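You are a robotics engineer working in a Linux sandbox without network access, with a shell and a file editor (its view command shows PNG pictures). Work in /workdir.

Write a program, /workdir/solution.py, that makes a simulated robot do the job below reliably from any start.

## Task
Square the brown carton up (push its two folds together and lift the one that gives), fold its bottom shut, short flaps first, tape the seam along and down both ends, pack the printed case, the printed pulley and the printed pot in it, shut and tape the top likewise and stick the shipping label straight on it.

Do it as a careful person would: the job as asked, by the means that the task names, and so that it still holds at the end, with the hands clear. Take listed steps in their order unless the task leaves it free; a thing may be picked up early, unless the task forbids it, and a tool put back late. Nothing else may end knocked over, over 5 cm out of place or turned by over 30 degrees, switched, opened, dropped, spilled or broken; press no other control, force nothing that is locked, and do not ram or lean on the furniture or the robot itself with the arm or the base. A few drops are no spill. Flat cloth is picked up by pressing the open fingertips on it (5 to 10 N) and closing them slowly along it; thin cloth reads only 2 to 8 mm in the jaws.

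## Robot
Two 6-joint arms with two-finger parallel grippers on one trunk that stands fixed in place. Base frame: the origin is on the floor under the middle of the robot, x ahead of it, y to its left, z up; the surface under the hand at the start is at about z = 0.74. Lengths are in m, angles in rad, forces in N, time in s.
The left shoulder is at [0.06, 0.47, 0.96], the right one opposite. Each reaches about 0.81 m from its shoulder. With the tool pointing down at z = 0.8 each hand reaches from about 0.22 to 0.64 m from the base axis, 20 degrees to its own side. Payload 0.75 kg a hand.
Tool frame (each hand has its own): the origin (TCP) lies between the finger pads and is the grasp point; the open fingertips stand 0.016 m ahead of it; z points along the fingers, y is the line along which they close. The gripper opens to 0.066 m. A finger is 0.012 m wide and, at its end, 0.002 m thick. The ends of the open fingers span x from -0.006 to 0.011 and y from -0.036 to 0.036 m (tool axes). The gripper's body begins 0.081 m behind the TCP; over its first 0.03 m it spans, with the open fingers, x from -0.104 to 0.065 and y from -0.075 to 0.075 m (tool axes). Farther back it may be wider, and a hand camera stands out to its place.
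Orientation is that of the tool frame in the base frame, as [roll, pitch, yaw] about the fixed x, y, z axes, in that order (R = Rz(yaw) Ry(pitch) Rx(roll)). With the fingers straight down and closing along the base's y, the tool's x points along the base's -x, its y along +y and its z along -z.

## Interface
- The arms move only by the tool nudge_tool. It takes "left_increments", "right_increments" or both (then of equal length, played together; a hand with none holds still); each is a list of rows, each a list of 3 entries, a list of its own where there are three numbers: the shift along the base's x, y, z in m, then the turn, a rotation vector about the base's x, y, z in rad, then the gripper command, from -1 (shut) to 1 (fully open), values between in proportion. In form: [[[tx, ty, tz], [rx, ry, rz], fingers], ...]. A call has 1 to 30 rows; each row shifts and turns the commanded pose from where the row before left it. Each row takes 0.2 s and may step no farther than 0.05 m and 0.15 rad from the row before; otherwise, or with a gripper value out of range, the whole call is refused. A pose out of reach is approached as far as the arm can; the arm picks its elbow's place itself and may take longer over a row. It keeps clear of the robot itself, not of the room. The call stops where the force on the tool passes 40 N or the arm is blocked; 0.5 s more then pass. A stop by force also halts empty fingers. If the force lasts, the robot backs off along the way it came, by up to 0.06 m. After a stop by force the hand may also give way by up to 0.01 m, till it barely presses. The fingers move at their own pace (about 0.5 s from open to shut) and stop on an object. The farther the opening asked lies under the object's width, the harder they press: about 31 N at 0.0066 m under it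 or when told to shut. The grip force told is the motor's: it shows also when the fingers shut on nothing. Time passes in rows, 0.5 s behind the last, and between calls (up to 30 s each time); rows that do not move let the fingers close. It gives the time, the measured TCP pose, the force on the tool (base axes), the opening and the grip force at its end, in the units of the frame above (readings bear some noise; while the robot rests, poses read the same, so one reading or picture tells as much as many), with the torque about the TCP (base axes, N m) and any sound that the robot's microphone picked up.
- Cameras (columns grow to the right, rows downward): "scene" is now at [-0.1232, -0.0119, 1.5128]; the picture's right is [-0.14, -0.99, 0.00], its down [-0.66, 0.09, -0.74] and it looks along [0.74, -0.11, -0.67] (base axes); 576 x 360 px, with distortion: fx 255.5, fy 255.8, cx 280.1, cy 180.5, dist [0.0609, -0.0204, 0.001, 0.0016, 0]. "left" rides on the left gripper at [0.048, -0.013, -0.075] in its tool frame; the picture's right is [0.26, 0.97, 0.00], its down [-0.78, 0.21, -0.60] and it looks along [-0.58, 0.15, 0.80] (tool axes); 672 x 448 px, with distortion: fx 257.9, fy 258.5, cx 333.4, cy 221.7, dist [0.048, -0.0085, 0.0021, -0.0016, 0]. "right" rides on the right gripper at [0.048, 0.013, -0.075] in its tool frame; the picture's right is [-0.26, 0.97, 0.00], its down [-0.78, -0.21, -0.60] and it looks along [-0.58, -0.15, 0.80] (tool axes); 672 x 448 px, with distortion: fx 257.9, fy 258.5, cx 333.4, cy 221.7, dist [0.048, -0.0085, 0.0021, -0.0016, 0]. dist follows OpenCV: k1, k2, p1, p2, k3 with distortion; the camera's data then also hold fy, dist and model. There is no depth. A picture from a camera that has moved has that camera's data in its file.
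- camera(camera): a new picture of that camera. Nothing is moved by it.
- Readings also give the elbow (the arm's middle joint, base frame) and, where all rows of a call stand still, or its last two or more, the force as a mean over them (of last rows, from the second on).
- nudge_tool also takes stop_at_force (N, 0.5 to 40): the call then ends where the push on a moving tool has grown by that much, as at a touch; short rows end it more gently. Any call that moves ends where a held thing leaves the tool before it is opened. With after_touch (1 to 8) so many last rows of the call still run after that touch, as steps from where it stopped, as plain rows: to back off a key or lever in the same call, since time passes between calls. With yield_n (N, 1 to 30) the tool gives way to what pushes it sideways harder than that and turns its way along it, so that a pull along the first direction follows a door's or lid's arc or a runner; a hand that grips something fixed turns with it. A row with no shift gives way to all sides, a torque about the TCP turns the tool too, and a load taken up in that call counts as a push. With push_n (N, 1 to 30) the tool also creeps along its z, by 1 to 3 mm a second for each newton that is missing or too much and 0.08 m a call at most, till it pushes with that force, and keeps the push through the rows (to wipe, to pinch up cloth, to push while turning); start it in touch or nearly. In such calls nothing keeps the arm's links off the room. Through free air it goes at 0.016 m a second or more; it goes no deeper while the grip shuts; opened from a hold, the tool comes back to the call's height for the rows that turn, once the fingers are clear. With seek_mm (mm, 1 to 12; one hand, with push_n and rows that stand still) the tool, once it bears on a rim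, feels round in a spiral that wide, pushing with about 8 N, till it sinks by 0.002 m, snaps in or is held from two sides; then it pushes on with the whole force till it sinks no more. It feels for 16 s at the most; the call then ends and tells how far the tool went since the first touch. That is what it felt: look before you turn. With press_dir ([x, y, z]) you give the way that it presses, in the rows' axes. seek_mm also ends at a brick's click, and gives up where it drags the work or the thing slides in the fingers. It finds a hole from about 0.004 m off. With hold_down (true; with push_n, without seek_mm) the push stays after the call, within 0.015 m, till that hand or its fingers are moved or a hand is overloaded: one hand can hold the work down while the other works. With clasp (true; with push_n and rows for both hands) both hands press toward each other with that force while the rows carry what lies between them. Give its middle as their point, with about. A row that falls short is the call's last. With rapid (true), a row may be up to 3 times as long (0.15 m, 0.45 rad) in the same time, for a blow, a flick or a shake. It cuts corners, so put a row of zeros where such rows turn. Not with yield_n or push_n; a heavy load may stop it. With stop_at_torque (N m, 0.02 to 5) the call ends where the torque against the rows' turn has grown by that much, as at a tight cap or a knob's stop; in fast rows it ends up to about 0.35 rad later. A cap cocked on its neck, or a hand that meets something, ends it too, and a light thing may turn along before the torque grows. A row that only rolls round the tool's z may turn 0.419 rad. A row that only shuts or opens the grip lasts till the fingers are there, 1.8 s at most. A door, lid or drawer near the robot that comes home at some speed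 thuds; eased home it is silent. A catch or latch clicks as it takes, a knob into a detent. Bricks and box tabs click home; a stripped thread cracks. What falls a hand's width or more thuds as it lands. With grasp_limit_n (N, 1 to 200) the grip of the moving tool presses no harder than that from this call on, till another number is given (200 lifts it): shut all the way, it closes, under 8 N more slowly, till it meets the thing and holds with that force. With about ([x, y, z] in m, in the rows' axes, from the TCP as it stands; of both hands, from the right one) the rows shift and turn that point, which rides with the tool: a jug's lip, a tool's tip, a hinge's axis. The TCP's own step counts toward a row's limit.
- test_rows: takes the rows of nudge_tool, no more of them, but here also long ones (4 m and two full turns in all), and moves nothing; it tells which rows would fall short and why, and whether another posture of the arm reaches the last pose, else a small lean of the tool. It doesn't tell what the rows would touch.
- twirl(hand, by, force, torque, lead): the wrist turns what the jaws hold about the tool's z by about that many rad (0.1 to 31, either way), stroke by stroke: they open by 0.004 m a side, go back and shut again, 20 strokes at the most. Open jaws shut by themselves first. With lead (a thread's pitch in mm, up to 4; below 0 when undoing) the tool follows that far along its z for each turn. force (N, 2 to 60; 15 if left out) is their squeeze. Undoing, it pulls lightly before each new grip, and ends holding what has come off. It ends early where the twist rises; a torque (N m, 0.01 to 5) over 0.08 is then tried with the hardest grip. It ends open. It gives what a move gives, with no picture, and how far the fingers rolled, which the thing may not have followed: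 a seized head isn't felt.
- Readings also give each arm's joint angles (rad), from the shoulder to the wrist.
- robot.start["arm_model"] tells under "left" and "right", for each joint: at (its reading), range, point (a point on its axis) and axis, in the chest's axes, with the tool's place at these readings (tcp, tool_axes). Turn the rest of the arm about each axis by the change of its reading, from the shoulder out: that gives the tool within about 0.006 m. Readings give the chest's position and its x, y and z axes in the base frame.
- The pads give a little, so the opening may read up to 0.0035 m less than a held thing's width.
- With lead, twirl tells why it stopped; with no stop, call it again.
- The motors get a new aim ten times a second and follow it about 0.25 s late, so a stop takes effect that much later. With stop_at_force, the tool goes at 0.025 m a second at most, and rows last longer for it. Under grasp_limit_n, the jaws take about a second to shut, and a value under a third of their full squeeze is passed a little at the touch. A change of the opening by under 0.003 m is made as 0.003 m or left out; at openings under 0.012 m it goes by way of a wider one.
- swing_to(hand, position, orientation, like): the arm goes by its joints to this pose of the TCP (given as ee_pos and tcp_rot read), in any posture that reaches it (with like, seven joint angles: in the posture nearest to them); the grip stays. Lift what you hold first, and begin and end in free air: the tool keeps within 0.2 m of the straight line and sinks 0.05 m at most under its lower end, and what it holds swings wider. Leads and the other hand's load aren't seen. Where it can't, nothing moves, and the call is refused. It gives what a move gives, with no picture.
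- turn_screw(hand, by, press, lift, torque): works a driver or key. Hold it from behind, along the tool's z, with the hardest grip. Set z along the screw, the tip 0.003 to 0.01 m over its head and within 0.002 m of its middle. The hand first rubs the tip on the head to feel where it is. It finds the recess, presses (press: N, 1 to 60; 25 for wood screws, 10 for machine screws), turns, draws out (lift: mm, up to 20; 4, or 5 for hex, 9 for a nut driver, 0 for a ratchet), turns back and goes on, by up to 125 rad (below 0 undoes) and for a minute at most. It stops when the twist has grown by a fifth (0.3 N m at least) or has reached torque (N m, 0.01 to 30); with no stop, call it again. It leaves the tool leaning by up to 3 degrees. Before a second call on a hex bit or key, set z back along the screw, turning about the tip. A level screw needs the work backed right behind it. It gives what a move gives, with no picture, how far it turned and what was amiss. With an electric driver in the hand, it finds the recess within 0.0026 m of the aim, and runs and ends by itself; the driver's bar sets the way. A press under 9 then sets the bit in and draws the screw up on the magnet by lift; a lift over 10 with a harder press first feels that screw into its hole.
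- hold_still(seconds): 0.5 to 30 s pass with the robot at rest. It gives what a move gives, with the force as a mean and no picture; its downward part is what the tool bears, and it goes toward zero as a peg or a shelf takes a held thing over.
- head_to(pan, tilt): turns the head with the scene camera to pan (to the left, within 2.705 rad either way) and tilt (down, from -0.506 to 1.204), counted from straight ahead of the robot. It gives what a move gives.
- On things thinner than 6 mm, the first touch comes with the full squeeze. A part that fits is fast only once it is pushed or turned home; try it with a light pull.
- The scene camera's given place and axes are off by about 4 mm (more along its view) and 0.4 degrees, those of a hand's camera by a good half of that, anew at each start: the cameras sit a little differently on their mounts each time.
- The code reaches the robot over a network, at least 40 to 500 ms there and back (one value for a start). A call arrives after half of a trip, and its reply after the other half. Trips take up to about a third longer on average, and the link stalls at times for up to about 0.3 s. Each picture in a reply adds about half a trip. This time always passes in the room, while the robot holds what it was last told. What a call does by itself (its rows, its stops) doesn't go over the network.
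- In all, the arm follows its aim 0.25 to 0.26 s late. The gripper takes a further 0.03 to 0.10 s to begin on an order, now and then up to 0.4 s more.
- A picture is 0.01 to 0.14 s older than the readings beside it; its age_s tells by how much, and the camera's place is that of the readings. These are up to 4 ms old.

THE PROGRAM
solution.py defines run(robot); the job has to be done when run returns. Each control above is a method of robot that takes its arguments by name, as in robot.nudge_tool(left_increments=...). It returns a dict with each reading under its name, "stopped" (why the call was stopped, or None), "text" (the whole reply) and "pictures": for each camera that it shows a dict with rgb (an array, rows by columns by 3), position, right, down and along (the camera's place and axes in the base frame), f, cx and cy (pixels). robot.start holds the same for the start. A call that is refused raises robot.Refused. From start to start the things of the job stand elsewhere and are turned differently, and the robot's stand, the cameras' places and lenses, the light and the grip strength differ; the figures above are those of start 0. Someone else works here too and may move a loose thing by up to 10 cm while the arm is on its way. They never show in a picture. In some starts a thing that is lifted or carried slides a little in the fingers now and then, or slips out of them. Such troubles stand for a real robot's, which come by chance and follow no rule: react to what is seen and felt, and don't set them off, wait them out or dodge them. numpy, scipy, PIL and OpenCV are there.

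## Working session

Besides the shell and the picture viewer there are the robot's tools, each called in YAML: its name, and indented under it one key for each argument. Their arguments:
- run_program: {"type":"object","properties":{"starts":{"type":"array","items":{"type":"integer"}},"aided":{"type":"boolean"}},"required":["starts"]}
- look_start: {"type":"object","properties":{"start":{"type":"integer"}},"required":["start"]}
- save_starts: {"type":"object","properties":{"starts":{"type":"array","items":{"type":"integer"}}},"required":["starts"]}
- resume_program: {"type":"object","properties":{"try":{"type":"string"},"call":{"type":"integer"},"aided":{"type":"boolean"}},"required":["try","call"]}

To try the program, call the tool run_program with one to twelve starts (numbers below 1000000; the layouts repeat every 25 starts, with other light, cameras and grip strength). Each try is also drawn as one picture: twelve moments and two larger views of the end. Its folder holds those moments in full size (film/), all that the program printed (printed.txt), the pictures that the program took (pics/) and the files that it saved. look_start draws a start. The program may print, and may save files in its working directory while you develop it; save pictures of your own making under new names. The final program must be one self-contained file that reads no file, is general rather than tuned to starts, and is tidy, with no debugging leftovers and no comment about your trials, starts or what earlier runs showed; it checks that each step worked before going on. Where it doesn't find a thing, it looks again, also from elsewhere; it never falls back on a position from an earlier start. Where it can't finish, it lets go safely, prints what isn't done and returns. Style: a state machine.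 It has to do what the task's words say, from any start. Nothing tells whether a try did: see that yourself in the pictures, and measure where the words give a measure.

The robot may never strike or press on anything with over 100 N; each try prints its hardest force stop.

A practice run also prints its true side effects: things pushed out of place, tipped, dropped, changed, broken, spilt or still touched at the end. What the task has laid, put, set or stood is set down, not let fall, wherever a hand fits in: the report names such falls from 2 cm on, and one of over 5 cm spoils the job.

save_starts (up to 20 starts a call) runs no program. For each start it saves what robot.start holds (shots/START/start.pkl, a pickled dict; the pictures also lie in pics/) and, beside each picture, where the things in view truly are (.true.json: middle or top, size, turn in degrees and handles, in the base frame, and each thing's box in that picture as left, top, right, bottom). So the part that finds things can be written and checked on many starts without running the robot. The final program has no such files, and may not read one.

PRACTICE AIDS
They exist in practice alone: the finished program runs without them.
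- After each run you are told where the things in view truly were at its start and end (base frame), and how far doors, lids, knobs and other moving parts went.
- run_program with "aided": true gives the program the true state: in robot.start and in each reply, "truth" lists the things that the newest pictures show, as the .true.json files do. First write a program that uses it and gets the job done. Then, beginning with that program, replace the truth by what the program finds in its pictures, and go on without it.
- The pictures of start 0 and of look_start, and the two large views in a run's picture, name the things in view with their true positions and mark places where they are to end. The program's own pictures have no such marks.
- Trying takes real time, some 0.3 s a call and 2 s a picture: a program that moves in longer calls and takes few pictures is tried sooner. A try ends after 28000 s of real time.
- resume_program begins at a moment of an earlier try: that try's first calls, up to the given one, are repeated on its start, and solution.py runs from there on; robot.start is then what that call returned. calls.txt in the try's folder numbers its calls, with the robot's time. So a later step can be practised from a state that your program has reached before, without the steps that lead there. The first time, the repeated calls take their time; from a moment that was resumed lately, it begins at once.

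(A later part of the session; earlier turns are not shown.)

run_program:
  starts: [300,301,302,303,304,306,307,308,309,310,322,323]

```text
start 300: the program ran to its end; ended at 732 s after 421 calls; force stops 0; side effects: none; picture: runs/156_start300/film.png
truly, at the start (base frame, m): brown carton middle [0.429, -0.052, 0.742], turned -85.0 degrees; printed case middle [0.451, 0.306, 0.763], turned -117.0 degrees; brown carton inside top [0.385, -0.055, 0.818], turned -85.0 degrees; printed pulley middle [0.53, 0.253, 0.764], turned -123.0 degrees; printed pot middle [0.609, 0.201, 0.769], turned -123.0 degrees; shipping label middle [0.61, -0.303, 0.815], turned -103.0 degrees; parts board middle [0.53, 0.253, 0.744], turned -123.0 degrees; brown carton left wall middle [0.426, -0.017, 0.748], turned to 2.0 degrees (shut 90.0, open 0.0); brown carton left bottom flap middle [0.342, -0.023, 0.748], turned to 0.0 degrees (shut 90.0, open 0.0); brown carton front bottom flap middle [0.341, -0.059, 0.742], turned to 0.0 degrees (shut 90.0, open 0.0); brown carton left top flap middle [0.511, -0.01, 0.748], turned to 0.0 degrees (shut 90.0, open 0.0); brown carton back bottom flap middle [0.353, -0.208, 0.751], turned to 0.0 degrees (shut 90.0, open 0.0); brown carton front top flap middle [0.518, -0.044, 0.742], turned to 0.0 degrees (shut 90.0, open 0.0); brown carton back wall middle [0.441, -0.201, 0.751], turned to 178.0 degrees (shut 90.0, open 0.0); brown carton back top flap middle [0.53, -0.194, 0.751], turned to 0.0 degrees (shut 90.0, open 0.0)
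truly, at the end (base frame, m): brown carton middle [0.424, -0.152, 0.853], turned 37.0 degrees; printed case middle [0.451, 0.306, 0.763], turned -117.0 degrees; brown carton inside top [0.512, -0.142, 0.856], turned 37.0 degrees; printed pulley middle [0.53, 0.253, 0.764], turned -123.0 degrees; printed pot middle [0.609, 0.201, 0.769], turned -123.0 degrees; shipping label middle [0.61, -0.303, 0.815], turned -103.0 degrees; brown carton left wall middle [0.483, -0.109, 0.965], turned to 88.1 degrees (shut 90.0, open 0.0); brown carton left bottom flap middle [0.51, -0.144, 0.927], turned to 93.2 degrees (shut 90.0, open 0.0); red tape gun middle [0.49, -0.504, 0.769], turned 1.0 degrees; brown carton front bottom flap middle [0.485, -0.17, 0.855], turned to 90.4 degrees (shut 90.0, open 0.0)
truly, parts that move: brown carton left wall turns from 90 (shut) to 0 (open) degrees: 2 at the start, 2 to 135 on the way, 88.1 at the end; brown carton left bottom flap turns from 90 (shut) to 0 (open) degrees: 0 at the start, 0 to 172 on the way, 93.2 at the end; brown carton front bottom flap turns from 90 (shut) to 0 (open) degrees: 0 at the start, -2.7 to 90.8 on the way, 90.4 at the end; brown carton left top flap turns from 90 (shut) to 0 (open) degrees: 0 at the start, 0 to 43.1 on the way, 21.9 at the end; brown carton back bottom flap turns from 90 (shut) to 0 (open) degrees: 0 at the start, -7.5 to 90.5 on the way, 90.2 at the end; brown carton front top flap turns from 90 (shut) to 0 (open) degrees: 0 at the start, -0.3 to 6.6 on the way, 1.4 at the end; brown carton back wall turns from 90 (shut) to 0 (open) degrees: 178 at the start, 45 to 178 on the way, 91.9 at the end; brown carton back top flap turns from 90 (shut) to 0 (open) degrees: 0 at the start, -0.9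 to 4.4 on the way, 1.3 at the end
place_open: the carton has been moved
place_open: the flap is not in the fingers
place_open: the carton has been moved
place_open: the flap is not in the fingers
place_open: there is no place for the carton within reach
place_open: there is no place for the carton within reach
place_open: there is no place for the carton within reach
place_open: there is no place for the carton within reach
place_open: there is no place for the carton within reach
place_open: there is no place for the carton within reach
place_open: there is no place for the carton within reach
place_open: there is no place for the carton within reach
place_open: there is no place for the carton within reach
place_open: there is no place for the carton within reach
place_open: there is no place for the carton within reach
Not done: pack the case, pack the pulley, pack the pot, shut and tape the top, stick the label on.

start 301: the program ran to its end; ended at 807 s after 524 calls; force stops 0; side effects: none; picture: runs/156_start301/film.png
truly, at the start (base frame, m): brown carton middle [0.452, -0.015, 0.742], turned -88.0 degrees; printed case middle [0.542, 0.395, 0.763], turned -153.0 degrees; brown carton inside top [0.407, -0.016, 0.818], turned -88.0 degrees; printed pulley middle [0.576, 0.307, 0.764], turned -159.0 degrees; printed pot middle [0.609, 0.218, 0.769], turned -159.0 degrees; shipping label middle [0.654, -0.293, 0.815], turned -97.0 degrees; parts board middle [0.576, 0.307, 0.744], turned -159.0 degrees; brown carton back bottom flap middle [0.368, -0.167, 0.751], turned to 0.0 degrees (shut 90.0, open 0.0); brown carton front bottom flap middle [0.363, -0.018, 0.742], turned to 0.0 degrees (shut 90.0, open 0.0); brown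 carton back wall middle [0.457, -0.164, 0.751], turned to 178.0 degrees (shut 90.0, open 0.0); brown carton left bottom flap middle [0.366, 0.018, 0.748], turned to 0.0 degrees (shut 90.0, open 0.0); brown carton left wall middle [0.451, 0.021, 0.748], turned to 2.0 degrees (shut 90.0, open 0.0); brown carton back top flap middle [0.546, -0.161, 0.751], turned to 0.0 degrees (shut 90.0, open 0.0); brown carton front top flap middle [0.541, -0.012, 0.742], turned to 0.0 degrees (shut 90.0, open 0.0); brown carton left top flap middle [0.535, 0.023, 0.748], turned to 0.0 degrees (shut 90.0, open 0.0)
truly, at the end (base frame, m): brown carton middle [0.388, -0.153, 0.792], turned 151.0 degrees; shipping label middle [0.405, -0.107, 0.845], turned -121.0 degrees; red tape gun middle [0.491, -0.465, 0.769], turned 7.0 degrees
truly, parts that move: brown carton back bottom flap turns from 90 (shut) to 0 (open) degrees: 0 at the start, -8.7 to 90.6 on the way, 90.1 at the end; brown carton front bottom flap turns from 90 (shut) to 0 (open) degrees: 0 at the start, -2.1 to 90.6 on the way, 90.2 at the end; brown carton back wall turns from 90 (shut) to 0 (open) degrees: 178 at the start, 45 to 178 on the way, 91.4 at the end; brown carton left bottom flap turns from 90 (shut) to 0 (open) degrees: 0 at the start, 0 to 172 on the way, 89.9 at the end; brown carton left wall turns from 90 (shut) to 0 (open) degrees: 2 at the start, 2 to 135 on the way, 88.6 at the end; brown carton back top flap turns from 90 (shut) to 0 (open) degrees: 0 at the start, -0.2 to 90.5 on the way, 90.3 at the end; brown carton front top flap turns from 90 (shut) to 0 (open) degrees: 0 at the start, -2.7 to 90.5 on the way, 90.4 at the end; brown carton left top flap turns from 90 (shut) to 0 (open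) degrees: 0 at the start, 0 to 172 on the way, 91.5 at the end
pick_part: the pulley is not under the hand

start 302: the program ran to its end; ended at 855 s after 518 calls; force stops 0; side effects: none; picture: runs/156_start302/film.png
truly, at the start (base frame, m): printed case middle [0.532, 0.338, 0.763], turned -109.0 degrees; brown carton inside top [0.448, 0.034, 0.818], turned -107.0 degrees; printed pulley middle [0.618, 0.297, 0.764], turned -115.0 degrees; printed pot middle [0.704, 0.256, 0.769], turned -115.0 degrees; shipping label middle [0.664, -0.221, 0.815], turned -66.0 degrees; brown carton back bottom flap middle [0.361, -0.096, 0.751], turned to 0.0 degrees (shut 90.0, open 0.0); brown carton back wall middle [0.446, -0.122, 0.751], turned to 178.0 degrees (shut 90.0, open 0.0); brown carton front bottom flap middle [0.405, 0.047, 0.742], turned to 0.0 degrees (shut 90.0, open 0.0); brown carton back top flap middle [0.53, -0.149, 0.751], turned to 0.0 degrees (shut 90.0, open 0.0); brown carton left bottom flap middle [0.42, 0.08, 0.748], turned to 0.0 degrees (shut 90.0, open 0.0); brown carton left wall middle [0.501, 0.054, 0.748], turned to 2.0 degrees (shut 90.0, open 0.0); brown carton front top flap middle [0.575, -0.005, 0.742], turned to 0.0 degrees (shut 90.0, open 0.0); brown carton left top flap middle [0.582, 0.029, 0.748], turned to 0.0 degrees (shut 90.0, open 0.0); red tape gun middle [0.465, -0.415, 0.769], turned 0.0 degrees; label feeder middle [0.687, -0.21, 0.777], turned -66.0 degrees; parts board middle [0.618, 0.297, 0.744], turned -115.0 degrees
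truly, at the end (base frame, m): brown carton middle [0.381, -0.153, 0.792], turned 157.0 degrees; shipping label middle [0.383, -0.104, 0.845], turned -113.0 degrees; red tape gun middle [0.475, -0.42, 0.769], turned -4.0 degrees
truly, parts that move: brown carton back bottom flap turns from 90 (shut) to 0 (open) degrees: 0 at the start, -7.8 to 90.5 on the way, 90.1 at the end; brown carton back wall turns from 90 (shut) to 0 (open) degrees: 178 at the start, 45 to 178 on the way, 92.5 at the end; brown carton front bottom flap turns from 90 (shut) to 0 (open) degrees: 0 at the start, -1.9 to 90.5 on the way, 90 at the end; brown carton back top flap turns from 90 (shut) to 0 (open) degrees: 0 at the start, 0 to 90.5 on the way, 90.2 at the end; brown carton left bottom flap turns from 90 (shut) to 0 (open) degrees: 0 at the start, 0 to 172 on the way, 89.9 at the end; brown carton left wall turns from 90 (shut) to 0 (open) degrees: 2 at the start, 2 to 135 on the way, 87.5 at the end; brown carton front top flap turns from 90 (shut) to 0 (open) degrees: 0 at the start, 0 to 90.4 on the way, 90.4 at the end; brown carton left top flap turns from 90 (shut) to 0 (open) degrees: 0 at the start, 0 to 172 on the way, 94.5 at the end

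start 303: the program ran to its end; ended at 975 s after 661 calls; force stops 0; side effects: none; picture: runs/156_start303/film.png
truly, at the start (base frame, m): brown carton middle [0.469, 0.002, 0.742], turned -108.0 degrees; printed case middle [0.505, 0.244, 0.763], turned 46.0 degrees; brown carton inside top [0.426, 0.015, 0.818], turned -108.0 degrees; printed pulley middle [0.444, 0.317, 0.764], turned 40.0 degrees; printed pot middle [0.383, 0.389, 0.769], turned 40.0 degrees; shipping label middle [0.625, -0.279, 0.815], turned -83.0 degrees; parts board middle [0.444, 0.317, 0.744], turned 40.0 degrees; brown carton back bottom flap middle [0.338, -0.114, 0.751], turned to 0.0 degrees (shut 90.0, open 0.0); brown carton back wall middle [0.423, -0.141, 0.751], turned to 178.0 degrees (shut 90.0, open 0.0); brown carton front bottom flap middle [0.384, 0.029, 0.742], turned to 0.0 degrees (shut 90.0, open 0.0); brown carton left bottom flap middle [0.398, 0.061, 0.748], turned to 0.0 degrees (shut 90.0, open 0.0); brown carton back top flap middle [0.507, -0.168, 0.751], turned to 0.0 degrees (shut 90.0, open 0.0); brown carton left wall middle [0.479, 0.035, 0.748], turned to 2.0 degrees (shut 90.0, open 0.0); brown carton front top flap middle [0.553, -0.026, 0.742], turned to 0.0 degrees (shut 90.0, open 0.0); brown carton left top flap middle [0.56, 0.009, 0.748], turned to 0.0 degrees (shut 90.0, open 0.0); label feeder middle [0.651, -0.276, 0.777], turned -83.0 degrees
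truly, at the end (base frame, m): brown carton middle [0.388, -0.151, 0.792], turned 149.0 degrees; shipping label middle [0.397, -0.1, 0.845], turned -123.0 degrees; red tape gun middle [0.446, -0.472, 0.769], turned 9.0 degrees
truly, parts that move: brown carton back bottom flap turns from 90 (shut) to 0 (open) degrees: 0 at the start, -6.8 to 90.5 on the way, 90.1 at the end; brown carton back wall turns from 90 (shut) to 0 (open) degrees: 178 at the start, 45 to 178 on the way, 92.3 at the end; brown carton front bottom flap turns from 90 (shut) to 0 (open) degrees: 0 at the start, -2.1 to 90.4 on the way, 90.1 at the end; brown carton left bottom flap turns from 90 (shut) to 0 (open) degrees: 0 at the start, 0 to 172 on the way, 89.8 at the end; brown carton back top flap turns from 90 (shut) to 0 (open) degrees: 0 at the start, -0.6 to 90.5 on the way, 90.3 at the end; brown carton left wall turns from 90 (shut) to 0 (open) degrees: 2 at the start, 2 to 135 on the way, 87.7 at the end; brown carton front top flap turns from 90 (shut) to 0 (open) degrees: 0 at the start, -1.3 to 90.4 on the way, 90.1 at the end; brown carton left top flap turns from 90 (shut) to 0 (open) degrees: 0 at the start, 0 to 172 on the way, 94 at the end

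start 304: the program ran to its end; ended at 882 s after 557 calls; force stops 0; side effects: none; picture: runs/156_start304/film.png
truly, at the start (base frame, m): brown carton middle [0.431, -0.067, 0.742], turned -106.0 degrees; printed case middle [0.461, 0.16, 0.763], turned -84.0 degrees; brown carton inside top [0.388, -0.055, 0.818], turned -106.0 degrees; printed pulley middle [0.556, 0.16, 0.764], turned -90.0 degrees; printed pot middle [0.651, 0.16, 0.769], turned -90.0 degrees; shipping label middle [0.61, -0.289, 0.815], turned -94.0 degrees; brown carton left bottom flap middle [0.358, -0.01, 0.748], turned to 0.0 degrees (shut 90.0, open 0.0); brown carton front bottom flap middle [0.345, -0.043, 0.742], turned to 0.0 degrees (shut 90.0, open 0.0); brown carton left wall middle [0.44, -0.033, 0.748], turned to 2.0 degrees (shut 90.0, open 0.0); brown carton back bottom flap middle [0.305, -0.187, 0.751], turned to 0.0 degrees (shut 90.0, open 0.0); parts board middle [0.556, 0.16, 0.744], turned -90.0 degrees; brown carton back wall middle [0.39, -0.211, 0.751], turned to 178.0 degrees (shut 90.0, open 0.0); brown carton left top flap middle [0.522, -0.056, 0.748], turned to 0.0 degrees (shut 90.0, open 0.0); brown carton front top flap middle [0.516, -0.091, 0.742], turned to 0.0 degrees (shut 90.0, open 0.0); brown carton back top flap middle [0.476, -0.235, 0.751], turned to 0.0 degrees (shut 90.0, open 0.0)
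truly, at the end (base frame, m): brown carton middle [0.404, -0.149, 0.792], turned 150.0 degrees; shipping label middle [0.413, -0.099, 0.845], turned -123.0 degrees; red tape gun middle [0.463, -0.471, 0.769], turned 6.0 degrees
truly, parts that move: brown carton left bottom flap turns from 90 (shut) to 0 (open) degrees: 0 at the start, 0 to 172 on the way, 89.8 at the end; brown carton front bottom flap turns from 90 (shut) to 0 (open) degrees: 0 at the start, -1.7 to 90.4 on the way, 90.1 at the end; brown carton left wall turns from 90 (shut) to 0 (open) degrees: 2 at the start, 2 to 135 on the way, 87.5 at the end; brown carton back bottom flap turns from 90 (shut) to 0 (open) degrees: 0 at the start, -7.3 to 90.4 on the way, 90.1 at the end; brown carton back wall turns from 90 (shut) to 0 (open) degrees: 178 at the start, 45 to 178 on the way, 92.5 at the end; brown carton left top flap turns from 90 (shut) to 0 (open) degrees: 0 at the start, 0 to 172 on the way, 95.4 at the end; brown carton front top flap turns from 90 (shut) to 0 (open) degrees: 0 at the start, -1.9 to 90.5 on the way, 90.3 at the end; brown carton back top flap turns from 90 (shut) to 0 (open) degrees: 0 at the start, -0.5 to 90.5 on the way, 90.3 at the end

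start 306: the program ran to its end; ended at 833 s after 519 calls; force stops 0; side effects: none; picture: runs/156_start306/film.png
truly, at the start (base frame, m): brown carton middle [0.372, -0.017, 0.742], turned 6.0 degrees; printed case middle [0.364, 0.386, 0.763], turned -105.0 degrees; brown carton inside top [0.377, -0.062, 0.818], turned 6.0 degrees; printed pulley middle [0.452, 0.352, 0.764], turned -111.0 degrees; printed pot middle [0.541, 0.318, 0.769], turned -111.0 degrees; shipping label middle [0.616, -0.232, 0.815], turned -81.0 degrees; parts board middle [0.452, 0.352, 0.744], turned -111.0 degrees; brown carton left top flap middle [0.329, 0.064, 0.748], turned to 0.0 degrees (shut 90.0, open 0.0); brown carton front top flap middle [0.364, 0.071, 0.742], turned to 0.0 degrees (shut 90.0, open 0.0); brown carton left bottom flap middle [0.346, -0.105, 0.748], turned to 0.0 degrees (shut 90.0, open 0.0); brown carton front bottom flap middle [0.381, -0.106, 0.742], turned to 0.0 degrees (shut 90.0, open 0.0); brown carton left wall middle [0.337, -0.021, 0.748], turned to 2.0 degrees (shut 90.0, open 0.0); brown carton back top flap middle [0.513, 0.086, 0.751], turned to 0.0 degrees (shut 90.0, open 0.0); brown carton back bottom flap middle [0.53, -0.091, 0.751], turned to 0.0 degrees (shut 90.0, open 0.0); brown carton back wall middle [0.521, -0.003, 0.751], turned to 178.0 degrees (shut 90.0, open 0.0); label feeder middle [0.642, -0.228, 0.777], turned -81.0 degrees
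truly, at the end (base frame, m): brown carton middle [0.386, -0.133, 0.792], turned 151.0 degrees; shipping label middle [0.393, -0.092, 0.845], turned -119.0 degrees; red tape gun middle [0.479, -0.472, 0.769], turned 14.0 degrees; parts board middle [0.452, 0.353, 0.744], turned -111.0 degrees
truly, parts that move: brown carton left top flap turns from 90 (shut) to 0 (open) degrees: 0 at the start, 0 to 172 on the way, 92.4 at the end; brown carton front top flap turns from 90 (shut) to 0 (open) degrees: 0 at the start, -0.6 to 90.4 on the way, 90.1 at the end; brown carton left bottom flap turns from 90 (shut) to 0 (open) degrees: 0 at the start, -0.7 to 172 on the way, 89.9 at the end; brown carton front bottom flap turns from 90 (shut) to 0 (open) degrees: 0 at the start, -3.3 to 90.5 on the way, 90.1 at the end; brown carton left wall turns from 90 (shut) to 0 (open) degrees: 2 at the start, 2 to 135 on the way, 87.5 at the end; brown carton back top flap turns from 90 (shut) to 0 (open) degrees: 0 at the start, -0.8 to 90.4 on the way, 90.2 at the end; brown carton back bottom flap turns from 90 (shut) to 0 (open) degrees: 0 at the start, -11 to 90.4 on the way, 90.1 at the end; brown carton back wall turns from 90 (shut) to 0 (open) degrees: 178 at the start, 45 to 178 on the way, 92.5 at the end

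start 307: the program ran to its end; ended at 878 s after 505 calls; force stops 0; side effects: none; picture: runs/156_start307/film.png
truly, at the start (base frame, m): brown carton middle [0.463, -0.086, 0.742], turned -96.0 degrees; printed case middle [0.617, 0.389, 0.763], turned 178.0 degrees; brown carton inside top [0.419, -0.081, 0.818], turned -96.0 degrees; printed pulley middle [0.604, 0.295, 0.764], turned 172.0 degrees; printed pot middle [0.591, 0.201, 0.769], turned 172.0 degrees; shipping label middle [0.611, -0.298, 0.815], turned -94.0 degrees; parts board middle [0.604, 0.295, 0.744], turned 172.0 degrees; brown carton left bottom flap middle [0.383, -0.042, 0.748], turned to 0.0 degrees (shut 90.0, open 0.0); brown carton back bottom flap middle [0.358, -0.225, 0.751], turned to 0.0 degrees (shut 90.0, open 0.0); brown carton front bottom flap middle [0.375, -0.076, 0.742], turned to 0.0 degrees (shut 90.0, open 0.0); brown carton left wall middle [0.467, -0.051, 0.748], turned to 2.0 degrees (shut 90.0, open 0.0); brown carton left top flap middle [0.552, -0.061, 0.748], turned to 0.0 degrees (shut 90.0, open 0.0); brown carton back wall middle [0.446, -0.235, 0.751], turned to 178.0 degrees (shut 90.0, open 0.0); brown carton front top flap middle [0.552, -0.096, 0.742], turned to 0.0 degrees (shut 90.0, open 0.0); brown carton back top flap middle [0.535, -0.245, 0.751], turned to 0.0 degrees (shut 90.0, open 0.0)
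truly, at the end (base frame, m): brown carton middle [0.393, -0.139, 0.792], turned 149.0 degrees; shipping label middle [0.397, -0.085, 0.845], turned -121.0 degrees; red tape gun middle [0.509, -0.51, 0.769], turned 18.0 degrees
truly, parts that move: brown carton left bottom flap turns from 90 (shut) to 0 (open) degrees: 0 at the start, 0 to 172 on the way, 89.9 at the end; brown carton back bottom flap turns from 90 (shut) to 0 (open) degrees: 0 at the start, -7.4 to 90.5 on the way, 90.1 at the end; brown carton front bottom flap turns from 90 (shut) to 0 (open) degrees: 0 at the start, -1.9 to 90.6 on the way, 90.1 at the end; brown carton left wall turns from 90 (shut) to 0 (open) degrees: 2 at the start, 2 to 135 on the way, 87.7 at the end; brown carton left top flap turns from 90 (shut) to 0 (open) degrees: 0 at the start, 0 to 172 on the way, 93.5 at the end; brown carton back wall turns from 90 (shut) to 0 (open) degrees: 178 at the start, 45 to 178 on the way, 92.3 at the end; brown carton front top flap turns from 90 (shut) to 0 (open) degrees: 0 at the start, -0.3 to 90.5 on the way, 90.4 at the end; brown carton back top flap turns from 90 (shut) to 0 (open) degrees: 0 at the start, -0.5 to 90.5 on the way, 90.3 at the end

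start 308: the program ran to its end; ended at 920 s after 522 calls; force stops 0; side effects: none; picture: runs/156_start308/film.png
truly, at the start (base frame, m): brown carton middle [0.448, -0.03, 0.742], turned -89.0 degrees; printed case middle [0.431, 0.183, 0.763], turned -50.0 degrees; brown carton inside top [0.403, -0.03, 0.818], turned -89.0 degrees; printed pulley middle [0.51, 0.235, 0.764], turned -56.0 degrees; printed pot middle [0.589, 0.288, 0.769], turned -56.0 degrees; shipping label middle [0.626, -0.307, 0.815], turned -112.0 degrees; brown carton left bottom flap middle [0.363, 0.005, 0.748], turned to 0.0 degrees (shut 90.0, open 0.0); brown carton front bottom flap middle [0.359, -0.031, 0.742], turned to 0.0 degrees (shut 90.0, open 0.0); brown carton back bottom flap middle [0.361, -0.181, 0.751], turned to 0.0 degrees (shut 90.0, open 0.0); brown carton left wall middle [0.447, 0.006, 0.748], turned to 2.0 degrees (shut 90.0, open 0.0); parts board middle [0.51, 0.235, 0.744], turned -56.0 degrees; brown carton back wall middle [0.45, -0.179, 0.751], turned to 178.0 degrees (shut 90.0, open 0.0); brown carton left top flap middle [0.532, 0.007, 0.748], turned to 0.0 degrees (shut 90.0, open 0.0); brown carton front top flap middle [0.537, -0.028, 0.742], turned to 0.0 degrees (shut 90.0, open 0.0); brown carton back top flap middle [0.538, -0.178, 0.751], turned to 0.0 degrees (shut 90.0, open 0.0)
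truly, at the end (base frame, m): brown carton middle [0.396, -0.139, 0.792], turned 146.0 degrees; shipping label middle [0.409, -0.094, 0.845], turned -125.0 degrees; red tape gun middle [0.467, -0.506, 0.769], turned 8.0 degrees
truly, parts that move: brown carton left bottom flap turns from 90 (shut) to 0 (open) degrees: 0 at the start, 0 to 172 on the way, 89.8 at the end; brown carton front bottom flap turns from 90 (shut) to 0 (open) degrees: 0 at the start, -1.6 to 90.4 on the way, 90.1 at the end; brown carton back bottom flap turns from 90 (shut) to 0 (open) degrees: 0 at the start, -8.6 to 90.4 on the way, 90.1 at the end; brown carton left wall turns from 90 (shut) to 0 (open) degrees: 2 at the start, 2 to 135 on the way, 87.5 at the end; brown carton back wall turns from 90 (shut) to 0 (open) degrees: 178 at the start, 45 to 178 on the way, 92.5 at the end; brown carton left top flap turns from 90 (shut) to 0 (open) degrees: 0 at the start, 0 to 172 on the way, 91.1 at the end; brown carton front top flap turns from 90 (shut) to 0 (open) degrees: 0 at the start, -0.9 to 90.4 on the way, 90.3 at the end; brown carton back top flap turns from 90 (shut) to 0 (open) degrees: 0 at the start, 0 to 90.4 on the way, 90.2 at the end

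start 309: the program ran to its end; ended at 898 s after 518 calls; force stops 0; side effects: none; picture: runs/156_start309/film.png
truly, at the start (base frame, m): brown carton middle [0.394, -0.103, 0.742], turned -89.0 degrees; printed case middle [0.413, 0.246, 0.763], turned -13.0 degrees; brown carton inside top [0.35, -0.104, 0.818], turned -89.0 degrees; printed pulley middle [0.444, 0.335, 0.764], turned -19.0 degrees; printed pot middle [0.474, 0.425, 0.769], turned -19.0 degrees; shipping label middle [0.663, -0.28, 0.815], turned -104.0 degrees; brown carton left bottom flap middle [0.309, -0.069, 0.748], turned to 0.0 degrees (shut 90.0, open 0.0); brown carton front bottom flap middle [0.305, -0.104, 0.742], turned to 0.0 degrees (shut 90.0, open 0.0); brown carton left wall middle [0.394, -0.068, 0.748], turned to 2.0 degrees (shut 90.0, open 0.0); parts board middle [0.444, 0.335, 0.744], turned -19.0 degrees; brown carton back bottom flap middle [0.307, -0.254, 0.751], turned to 0.0 degrees (shut 90.0, open 0.0); brown carton back wall middle [0.396, -0.253, 0.751], turned to 178.0 degrees (shut 90.0, open 0.0); brown carton left top flap middle [0.479, -0.067, 0.748], turned to 0.0 degrees (shut 90.0, open 0.0); brown carton front top flap middle [0.483, -0.102, 0.742], turned to 0.0 degrees (shut 90.0, open 0.0); brown carton back top flap middle [0.485, -0.252, 0.751], turned to 0.0 degrees (shut 90.0, open 0.0)
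truly, at the end (base frame, m): brown carton middle [0.368, -0.148, 0.792], turned 156.0 degrees; shipping label middle [0.377, -0.107, 0.845], turned -114.0 degrees; red tape gun middle [0.493, -0.448, 0.769], turned 9.0 degrees; parts board middle [0.444, 0.335, 0.744], turned -19.0 degrees
truly, parts that move: brown carton left bottom flap turns from 90 (shut) to 0 (open) degrees: 0 at the start, 0 to 172 on the way, 89.8 at the end; brown carton front bottom flap turns from 90 (shut) to 0 (open) degrees: 0 at the start, -2.4 to 90.5 on the way, 90.1 at the end; brown carton left wall turns from 90 (shut) to 0 (open) degrees: 2 at the start, 2 to 135 on the way, 87.4 at the end; brown carton back bottom flap turns from 90 (shut) to 0 (open) degrees: 0 at the start, -9.4 to 90.4 on the way, 90.1 at the end; brown carton back wall turns from 90 (shut) to 0 (open) degrees: 178 at the start, 45 to 178 on the way, 92.6 at the end; brown carton left top flap turns from 90 (shut) to 0 (open) degrees: 0 at the start, 0 to 172 on the way, 102.4 at the end; brown carton front top flap turns from 90 (shut) to 0 (open) degrees: 0 at the start, -1 to 90.7 on the way, 90.6 at the end; brown carton back top flap turns from 90 (shut) to 0 (open) degrees: 0 at the start, -1.7 to 90.7 on the way, 90.5 at the end

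start 310: the program ran to its end; ended at 1290 s after 678 calls; force stops 0; side effects: none; picture: runs/156_start310/film.png
truly, at the start (base frame, m): brown carton middle [0.49, -0.045, 0.742], turned -98.0 degrees; printed case middle [0.5, 0.238, 0.763], turned 17.0 degrees; brown carton inside top [0.446, -0.039, 0.818], turned -98.0 degrees; printed pulley middle [0.482, 0.331, 0.764], turned 11.0 degrees; printed pot middle [0.463, 0.424, 0.769], turned 11.0 degrees; shipping label middle [0.656, -0.229, 0.815], turned -115.0 degrees; brown carton back bottom flap middle [0.381, -0.181, 0.751], turned to 0.0 degrees (shut 90.0, open 0.0); brown carton front bottom flap middle [0.402, -0.033, 0.742], turned to 0.0 degrees (shut 90.0, open 0.0); brown carton left bottom flap middle [0.411, 0.002, 0.748], turned to 0.0 degrees (shut 90.0, open 0.0); brown carton back wall middle [0.469, -0.194, 0.751], turned to 178.0 degrees (shut 90.0, open 0.0); brown carton left wall middle [0.495, -0.01, 0.748], turned to 2.0 degrees (shut 90.0, open 0.0); parts board middle [0.482, 0.331, 0.744], turned 11.0 degrees; brown carton back top flap middle [0.557, -0.206, 0.751], turned to 0.0 degrees (shut 90.0, open 0.0); brown carton front top flap middle [0.578, -0.058, 0.742], turned to 0.0 degrees (shut 90.0, open 0.0); brown carton left top flap middle [0.579, -0.022, 0.748], turned to 0.0 degrees (shut 90.0, open 0.0); label feeder middle [0.68, -0.24, 0.777], turned -115.0 degrees
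truly, at the end (base frame, m): brown carton middle [0.417, -0.061, 0.792], turned 153.0 degrees; shipping label middle [0.427, -0.018, 0.845], turned -116.0 degrees; red tape gun middle [0.472, -0.429, 0.769], turned 12.0 degrees
truly, parts that move: brown carton back bottom flap turns from 90 (shut) to 0 (open) degrees: 0 at the start, -10.5 to 90.4 on the way, 90.1 at the end; brown carton front bottom flap turns from 90 (shut) to 0 (open) degrees: 0 at the start, -2.8 to 90.5 on the way, 90.1 at the end; brown carton left bottom flap turns from 90 (shut) to 0 (open) degrees: 0 at the start, 0 to 172 on the way, 89.7 at the end; brown carton back wall turns from 90 (shut) to 0 (open) degrees: 178 at the start, 45 to 178 on the way, 92.5 at the end; brown carton left wall turns from 90 (shut) to 0 (open) degrees: 2 at the start, 2 to 135 on the way, 87.5 at the end; brown carton back top flap turns from 90 (shut) to 0 (open) degrees: 0 at the start, 0 to 90.5 on the way, 90.2 at the end; brown carton front top flap turns from 90 (shut) to 0 (open) degrees: 0 at the start, -0.1 to 90.5 on the way, 90.2 at the end; brown carton left top flap turns from 90 (shut) to 0 (open) degrees: 0 at the start, 0 to 172 on the way, 94.8 at the end

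start 322: the program ran to its end; ended at 1015 s after 568 calls; force stops 2, the hardest at 40 N; side effects: carton back top is still touched; picture: runs/156_start322/film.png
truly, at the start (base frame, m): brown carton middle [0.471, -0.026, 0.742], turned -113.0 degrees; printed case middle [0.397, 0.407, 0.763], turned -140.0 degrees; brown carton inside top [0.43, -0.009, 0.818], turned -113.0 degrees; printed pulley middle [0.451, 0.328, 0.764], turned -146.0 degrees; printed pot middle [0.504, 0.25, 0.769], turned -146.0 degrees; shipping label middle [0.619, -0.264, 0.815], turned -89.0 degrees; brown carton back bottom flap middle [0.331, -0.13, 0.751], turned to 0.0 degrees (shut 90.0, open 0.0); brown carton back wall middle [0.413, -0.164, 0.751], turned to 178.0 degrees (shut 90.0, open 0.0); brown carton front bottom flap middle [0.389, 0.008, 0.742], turned to 0.0 degrees (shut 90.0, open 0.0); brown carton left bottom flap middle [0.407, 0.039, 0.748], turned to 0.0 degrees (shut 90.0, open 0.0); brown carton back top flap middle [0.495, -0.199, 0.751], turned to 0.0 degrees (shut 90.0, open 0.0); brown carton left wall middle [0.485, 0.006, 0.748], turned to 2.0 degrees (shut 90.0, open 0.0); parts board middle [0.451, 0.328, 0.744], turned -146.0 degrees; brown carton front top flap middle [0.553, -0.061, 0.742], turned to 0.0 degrees (shut 90.0, open 0.0); brown carton left top flap middle [0.563, -0.027, 0.748], turned to 0.0 degrees (shut 90.0, open 0.0); label feeder middle [0.645, -0.264, 0.777], turned -89.0 degrees
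truly, at the end (base frame, m): brown carton middle [0.353, 0.346, 0.964], turned -159.0 degrees; printed case middle [0.325, 0.442, 0.973], turned 108.0 degrees; printed pot middle [0.413, 0.408, 0.938], turned 149.0 degrees; shipping label middle [0.619, -0.264, 0.815], turned -89.0 degrees; brown carton back top flap middle [0.339, 0.444, 1.111], turned to 0.9 degrees (shut 90.0, open 0.0); brown carton back wall middle [0.31, 0.476, 1.033], turned to 92.6 degrees (shut 90.0, open 0.0); brown carton right top flap middle [0.278, 0.37, 1.054], turned to 91.0 degrees (shut 90.0, open 0.0); brown carton left top flap middle [0.42, 0.415, 1.035], turned to 70.1 degrees (shut 90.0, open 0.0); brown carton right wall middle [0.229, 0.371, 1.02], turned to 87.4 degrees (shut 90.0, open 0.0); brown carton back bottom flap middle [0.302, 0.461, 0.971], turned to 88.3 degrees (shut 90.0, open 0.0); brown carton front top flap middle [0.381, 0.314, 1.042], turned to 0.4 degrees (shut 90.0, open 0.0); brown carton left wall middle [0.433, 0.451, 0.977], turned to 87.4 degrees (shut 90.0, open 0.0); red tape gun middle [0.47, -0.431, 0.769], turned -10.0 degrees
truly, parts that move: brown carton back bottom flap turns from 90 (shut) to 0 (open) degrees: 0 at the start, -7.8 to 90.4 on the way, 88.3 at the end; brown carton back wall turns from 90 (shut) to 0 (open) degrees: 178 at the start, 45 to 178 on the way, 92.6 at the end; brown carton front bottom flap turns from 90 (shut) to 0 (open) degrees: 0 at the start, -6.2 to 90.4 on the way, 89.9 at the end; brown carton left bottom flap turns from 90 (shut) to 0 (open) degrees: 0 at the start, 0 to 172 on the way, 89.7 at the end; brown carton back top flap turns from 90 (shut) to 0 (open) degrees: 0 at the start, -0.7 to 16.7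 on the way, 0.9 at the end; brown carton left wall turns from 90 (shut) to 0 (open) degrees: 2 at the start, 2 to 135 on the way, 87.4 at the end; brown carton front top flap turns from 90 (shut) to 0 (open) degrees: 0 at the start, -1.2 to 3.7 on the way, 0.4 at the end; brown carton left top flap turns from 90 (shut) to 0 (open) degrees: 0 at the start, 0 to 132.8 on the way, 70.1 at the end
aim_gun: the tape gun's roller is not where it should be
fold_long: an arm was stopped: stopped in row 5 (right hand): the force on the tool passed its limit at 40 N (the readings are from after the stop); the commanded pose is now the measured one
take_stock: the carton is not to be seen as it should be
take_stock: the carton is not to be seen as it should be
take_stock: the carton is not to be seen as it should be
take_stock: the carton is not to be seen as it should be
take_stock: the carton is not to be seen as it should be
take_stock: the carton is not to be seen as it should be
take_stock: the carton is not to be seen as it should be
take_stock: the carton is not to be seen as it should be
take_stock: the carton is not to be seen as it should be
take_stock: the carton is not to be seen as it should be
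take_stock: the carton is not to be seen as it should be
take_stock: the carton is not to be seen as it should be
take_stock: the carton is not to be seen as it should be
take_stock: the carton is not to be seen as it should be
take_stock: the carton is not to be seen as it should be
Not done: shut and tape the top, stick the label on.

start 323: the program ran to its end; ended at 789 s after 526 calls; force stops 0; side effects: none; picture: runs/156_start323/film.png
truly, at the start (base frame, m): brown carton middle [0.428, 0.001, 0.742], turned -84.0 degrees; printed case middle [0.592, 0.214, 0.763], turned -10.0 degrees; brown carton inside top [0.384, -0.003, 0.818], turned -84.0 degrees; printed pulley middle [0.618, 0.305, 0.764], turned -16.0 degrees; printed pot middle [0.644, 0.396, 0.769], turned -16.0 degrees; shipping label middle [0.615, -0.245, 0.815], turned -76.0 degrees; brown carton front bottom flap middle [0.34, -0.007, 0.742], turned to 0.0 degrees (shut 90.0, open 0.0); brown carton back bottom flap middle [0.354, -0.157, 0.751], turned to 0.0 degrees (shut 90.0, open 0.0); brown carton left bottom flap middle [0.34, 0.028, 0.748], turned to 0.0 degrees (shut 90.0, open 0.0); brown carton back wall middle [0.443, -0.148, 0.751], turned to 178.0 degrees (shut 90.0, open 0.0); brown carton left wall middle [0.424, 0.036, 0.748], turned to 2.0 degrees (shut 90.0, open 0.0); brown carton front top flap middle [0.516, 0.01, 0.742], turned to 0.0 degrees (shut 90.0, open 0.0); brown carton left top flap middle [0.509, 0.045, 0.748], turned to 0.0 degrees (shut 90.0, open 0.0); brown carton back top flap middle [0.531, -0.139, 0.751], turned to 0.0 degrees (shut 90.0, open 0.0); label feeder middle [0.64, -0.238, 0.777], turned -76.0 degrees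; parts board middle [0.618, 0.305, 0.744], turned -16.0 degrees
truly, at the end (base frame, m): brown carton middle [0.386, -0.137, 0.792], turned 149.0 degrees; shipping label middle [0.399, -0.093, 0.845], turned -123.0 degrees; red tape gun middle [0.445, -0.423, 0.769], turned -6.0 degrees
truly, parts that move: brown carton front bottom flap turns from 90 (shut) to 0 (open) degrees: 0 at the start, -2.5 to 90.6 on the way, 90 at the end; brown carton back bottom flap turns from 90 (shut) to 0 (open) degrees: 0 at the start, -6.2 to 90.5 on the way, 90.1 at the end; brown carton left bottom flap turns from 90 (shut) to 0 (open) degrees: 0 at the start, 0 to 172 on the way, 89.8 at the end; brown carton back wall turns from 90 (shut) to 0 (open) degrees: 178 at the start, 45 to 178 on the way, 92.3 at the end; brown carton left wall turns from 90 (shut) to 0 (open) degrees: 2 at the start, 2 to 135 on the way, 87.7 at the end; brown carton front top flap turns from 90 (shut) to 0 (open) degrees: 0 at the start, -0.6 to 90.5 on the way, 90.4 at the end; brown carton left top flap turns from 90 (shut) to 0 (open) degrees: 0 at the start, 0 to 172 on the way, 92.8 at the end; brown carton back top flap turns from 90 (shut) to 0 (open) degrees: 0 at the start, -0.8 to 90.4 on the way, 90.2 at the end
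```

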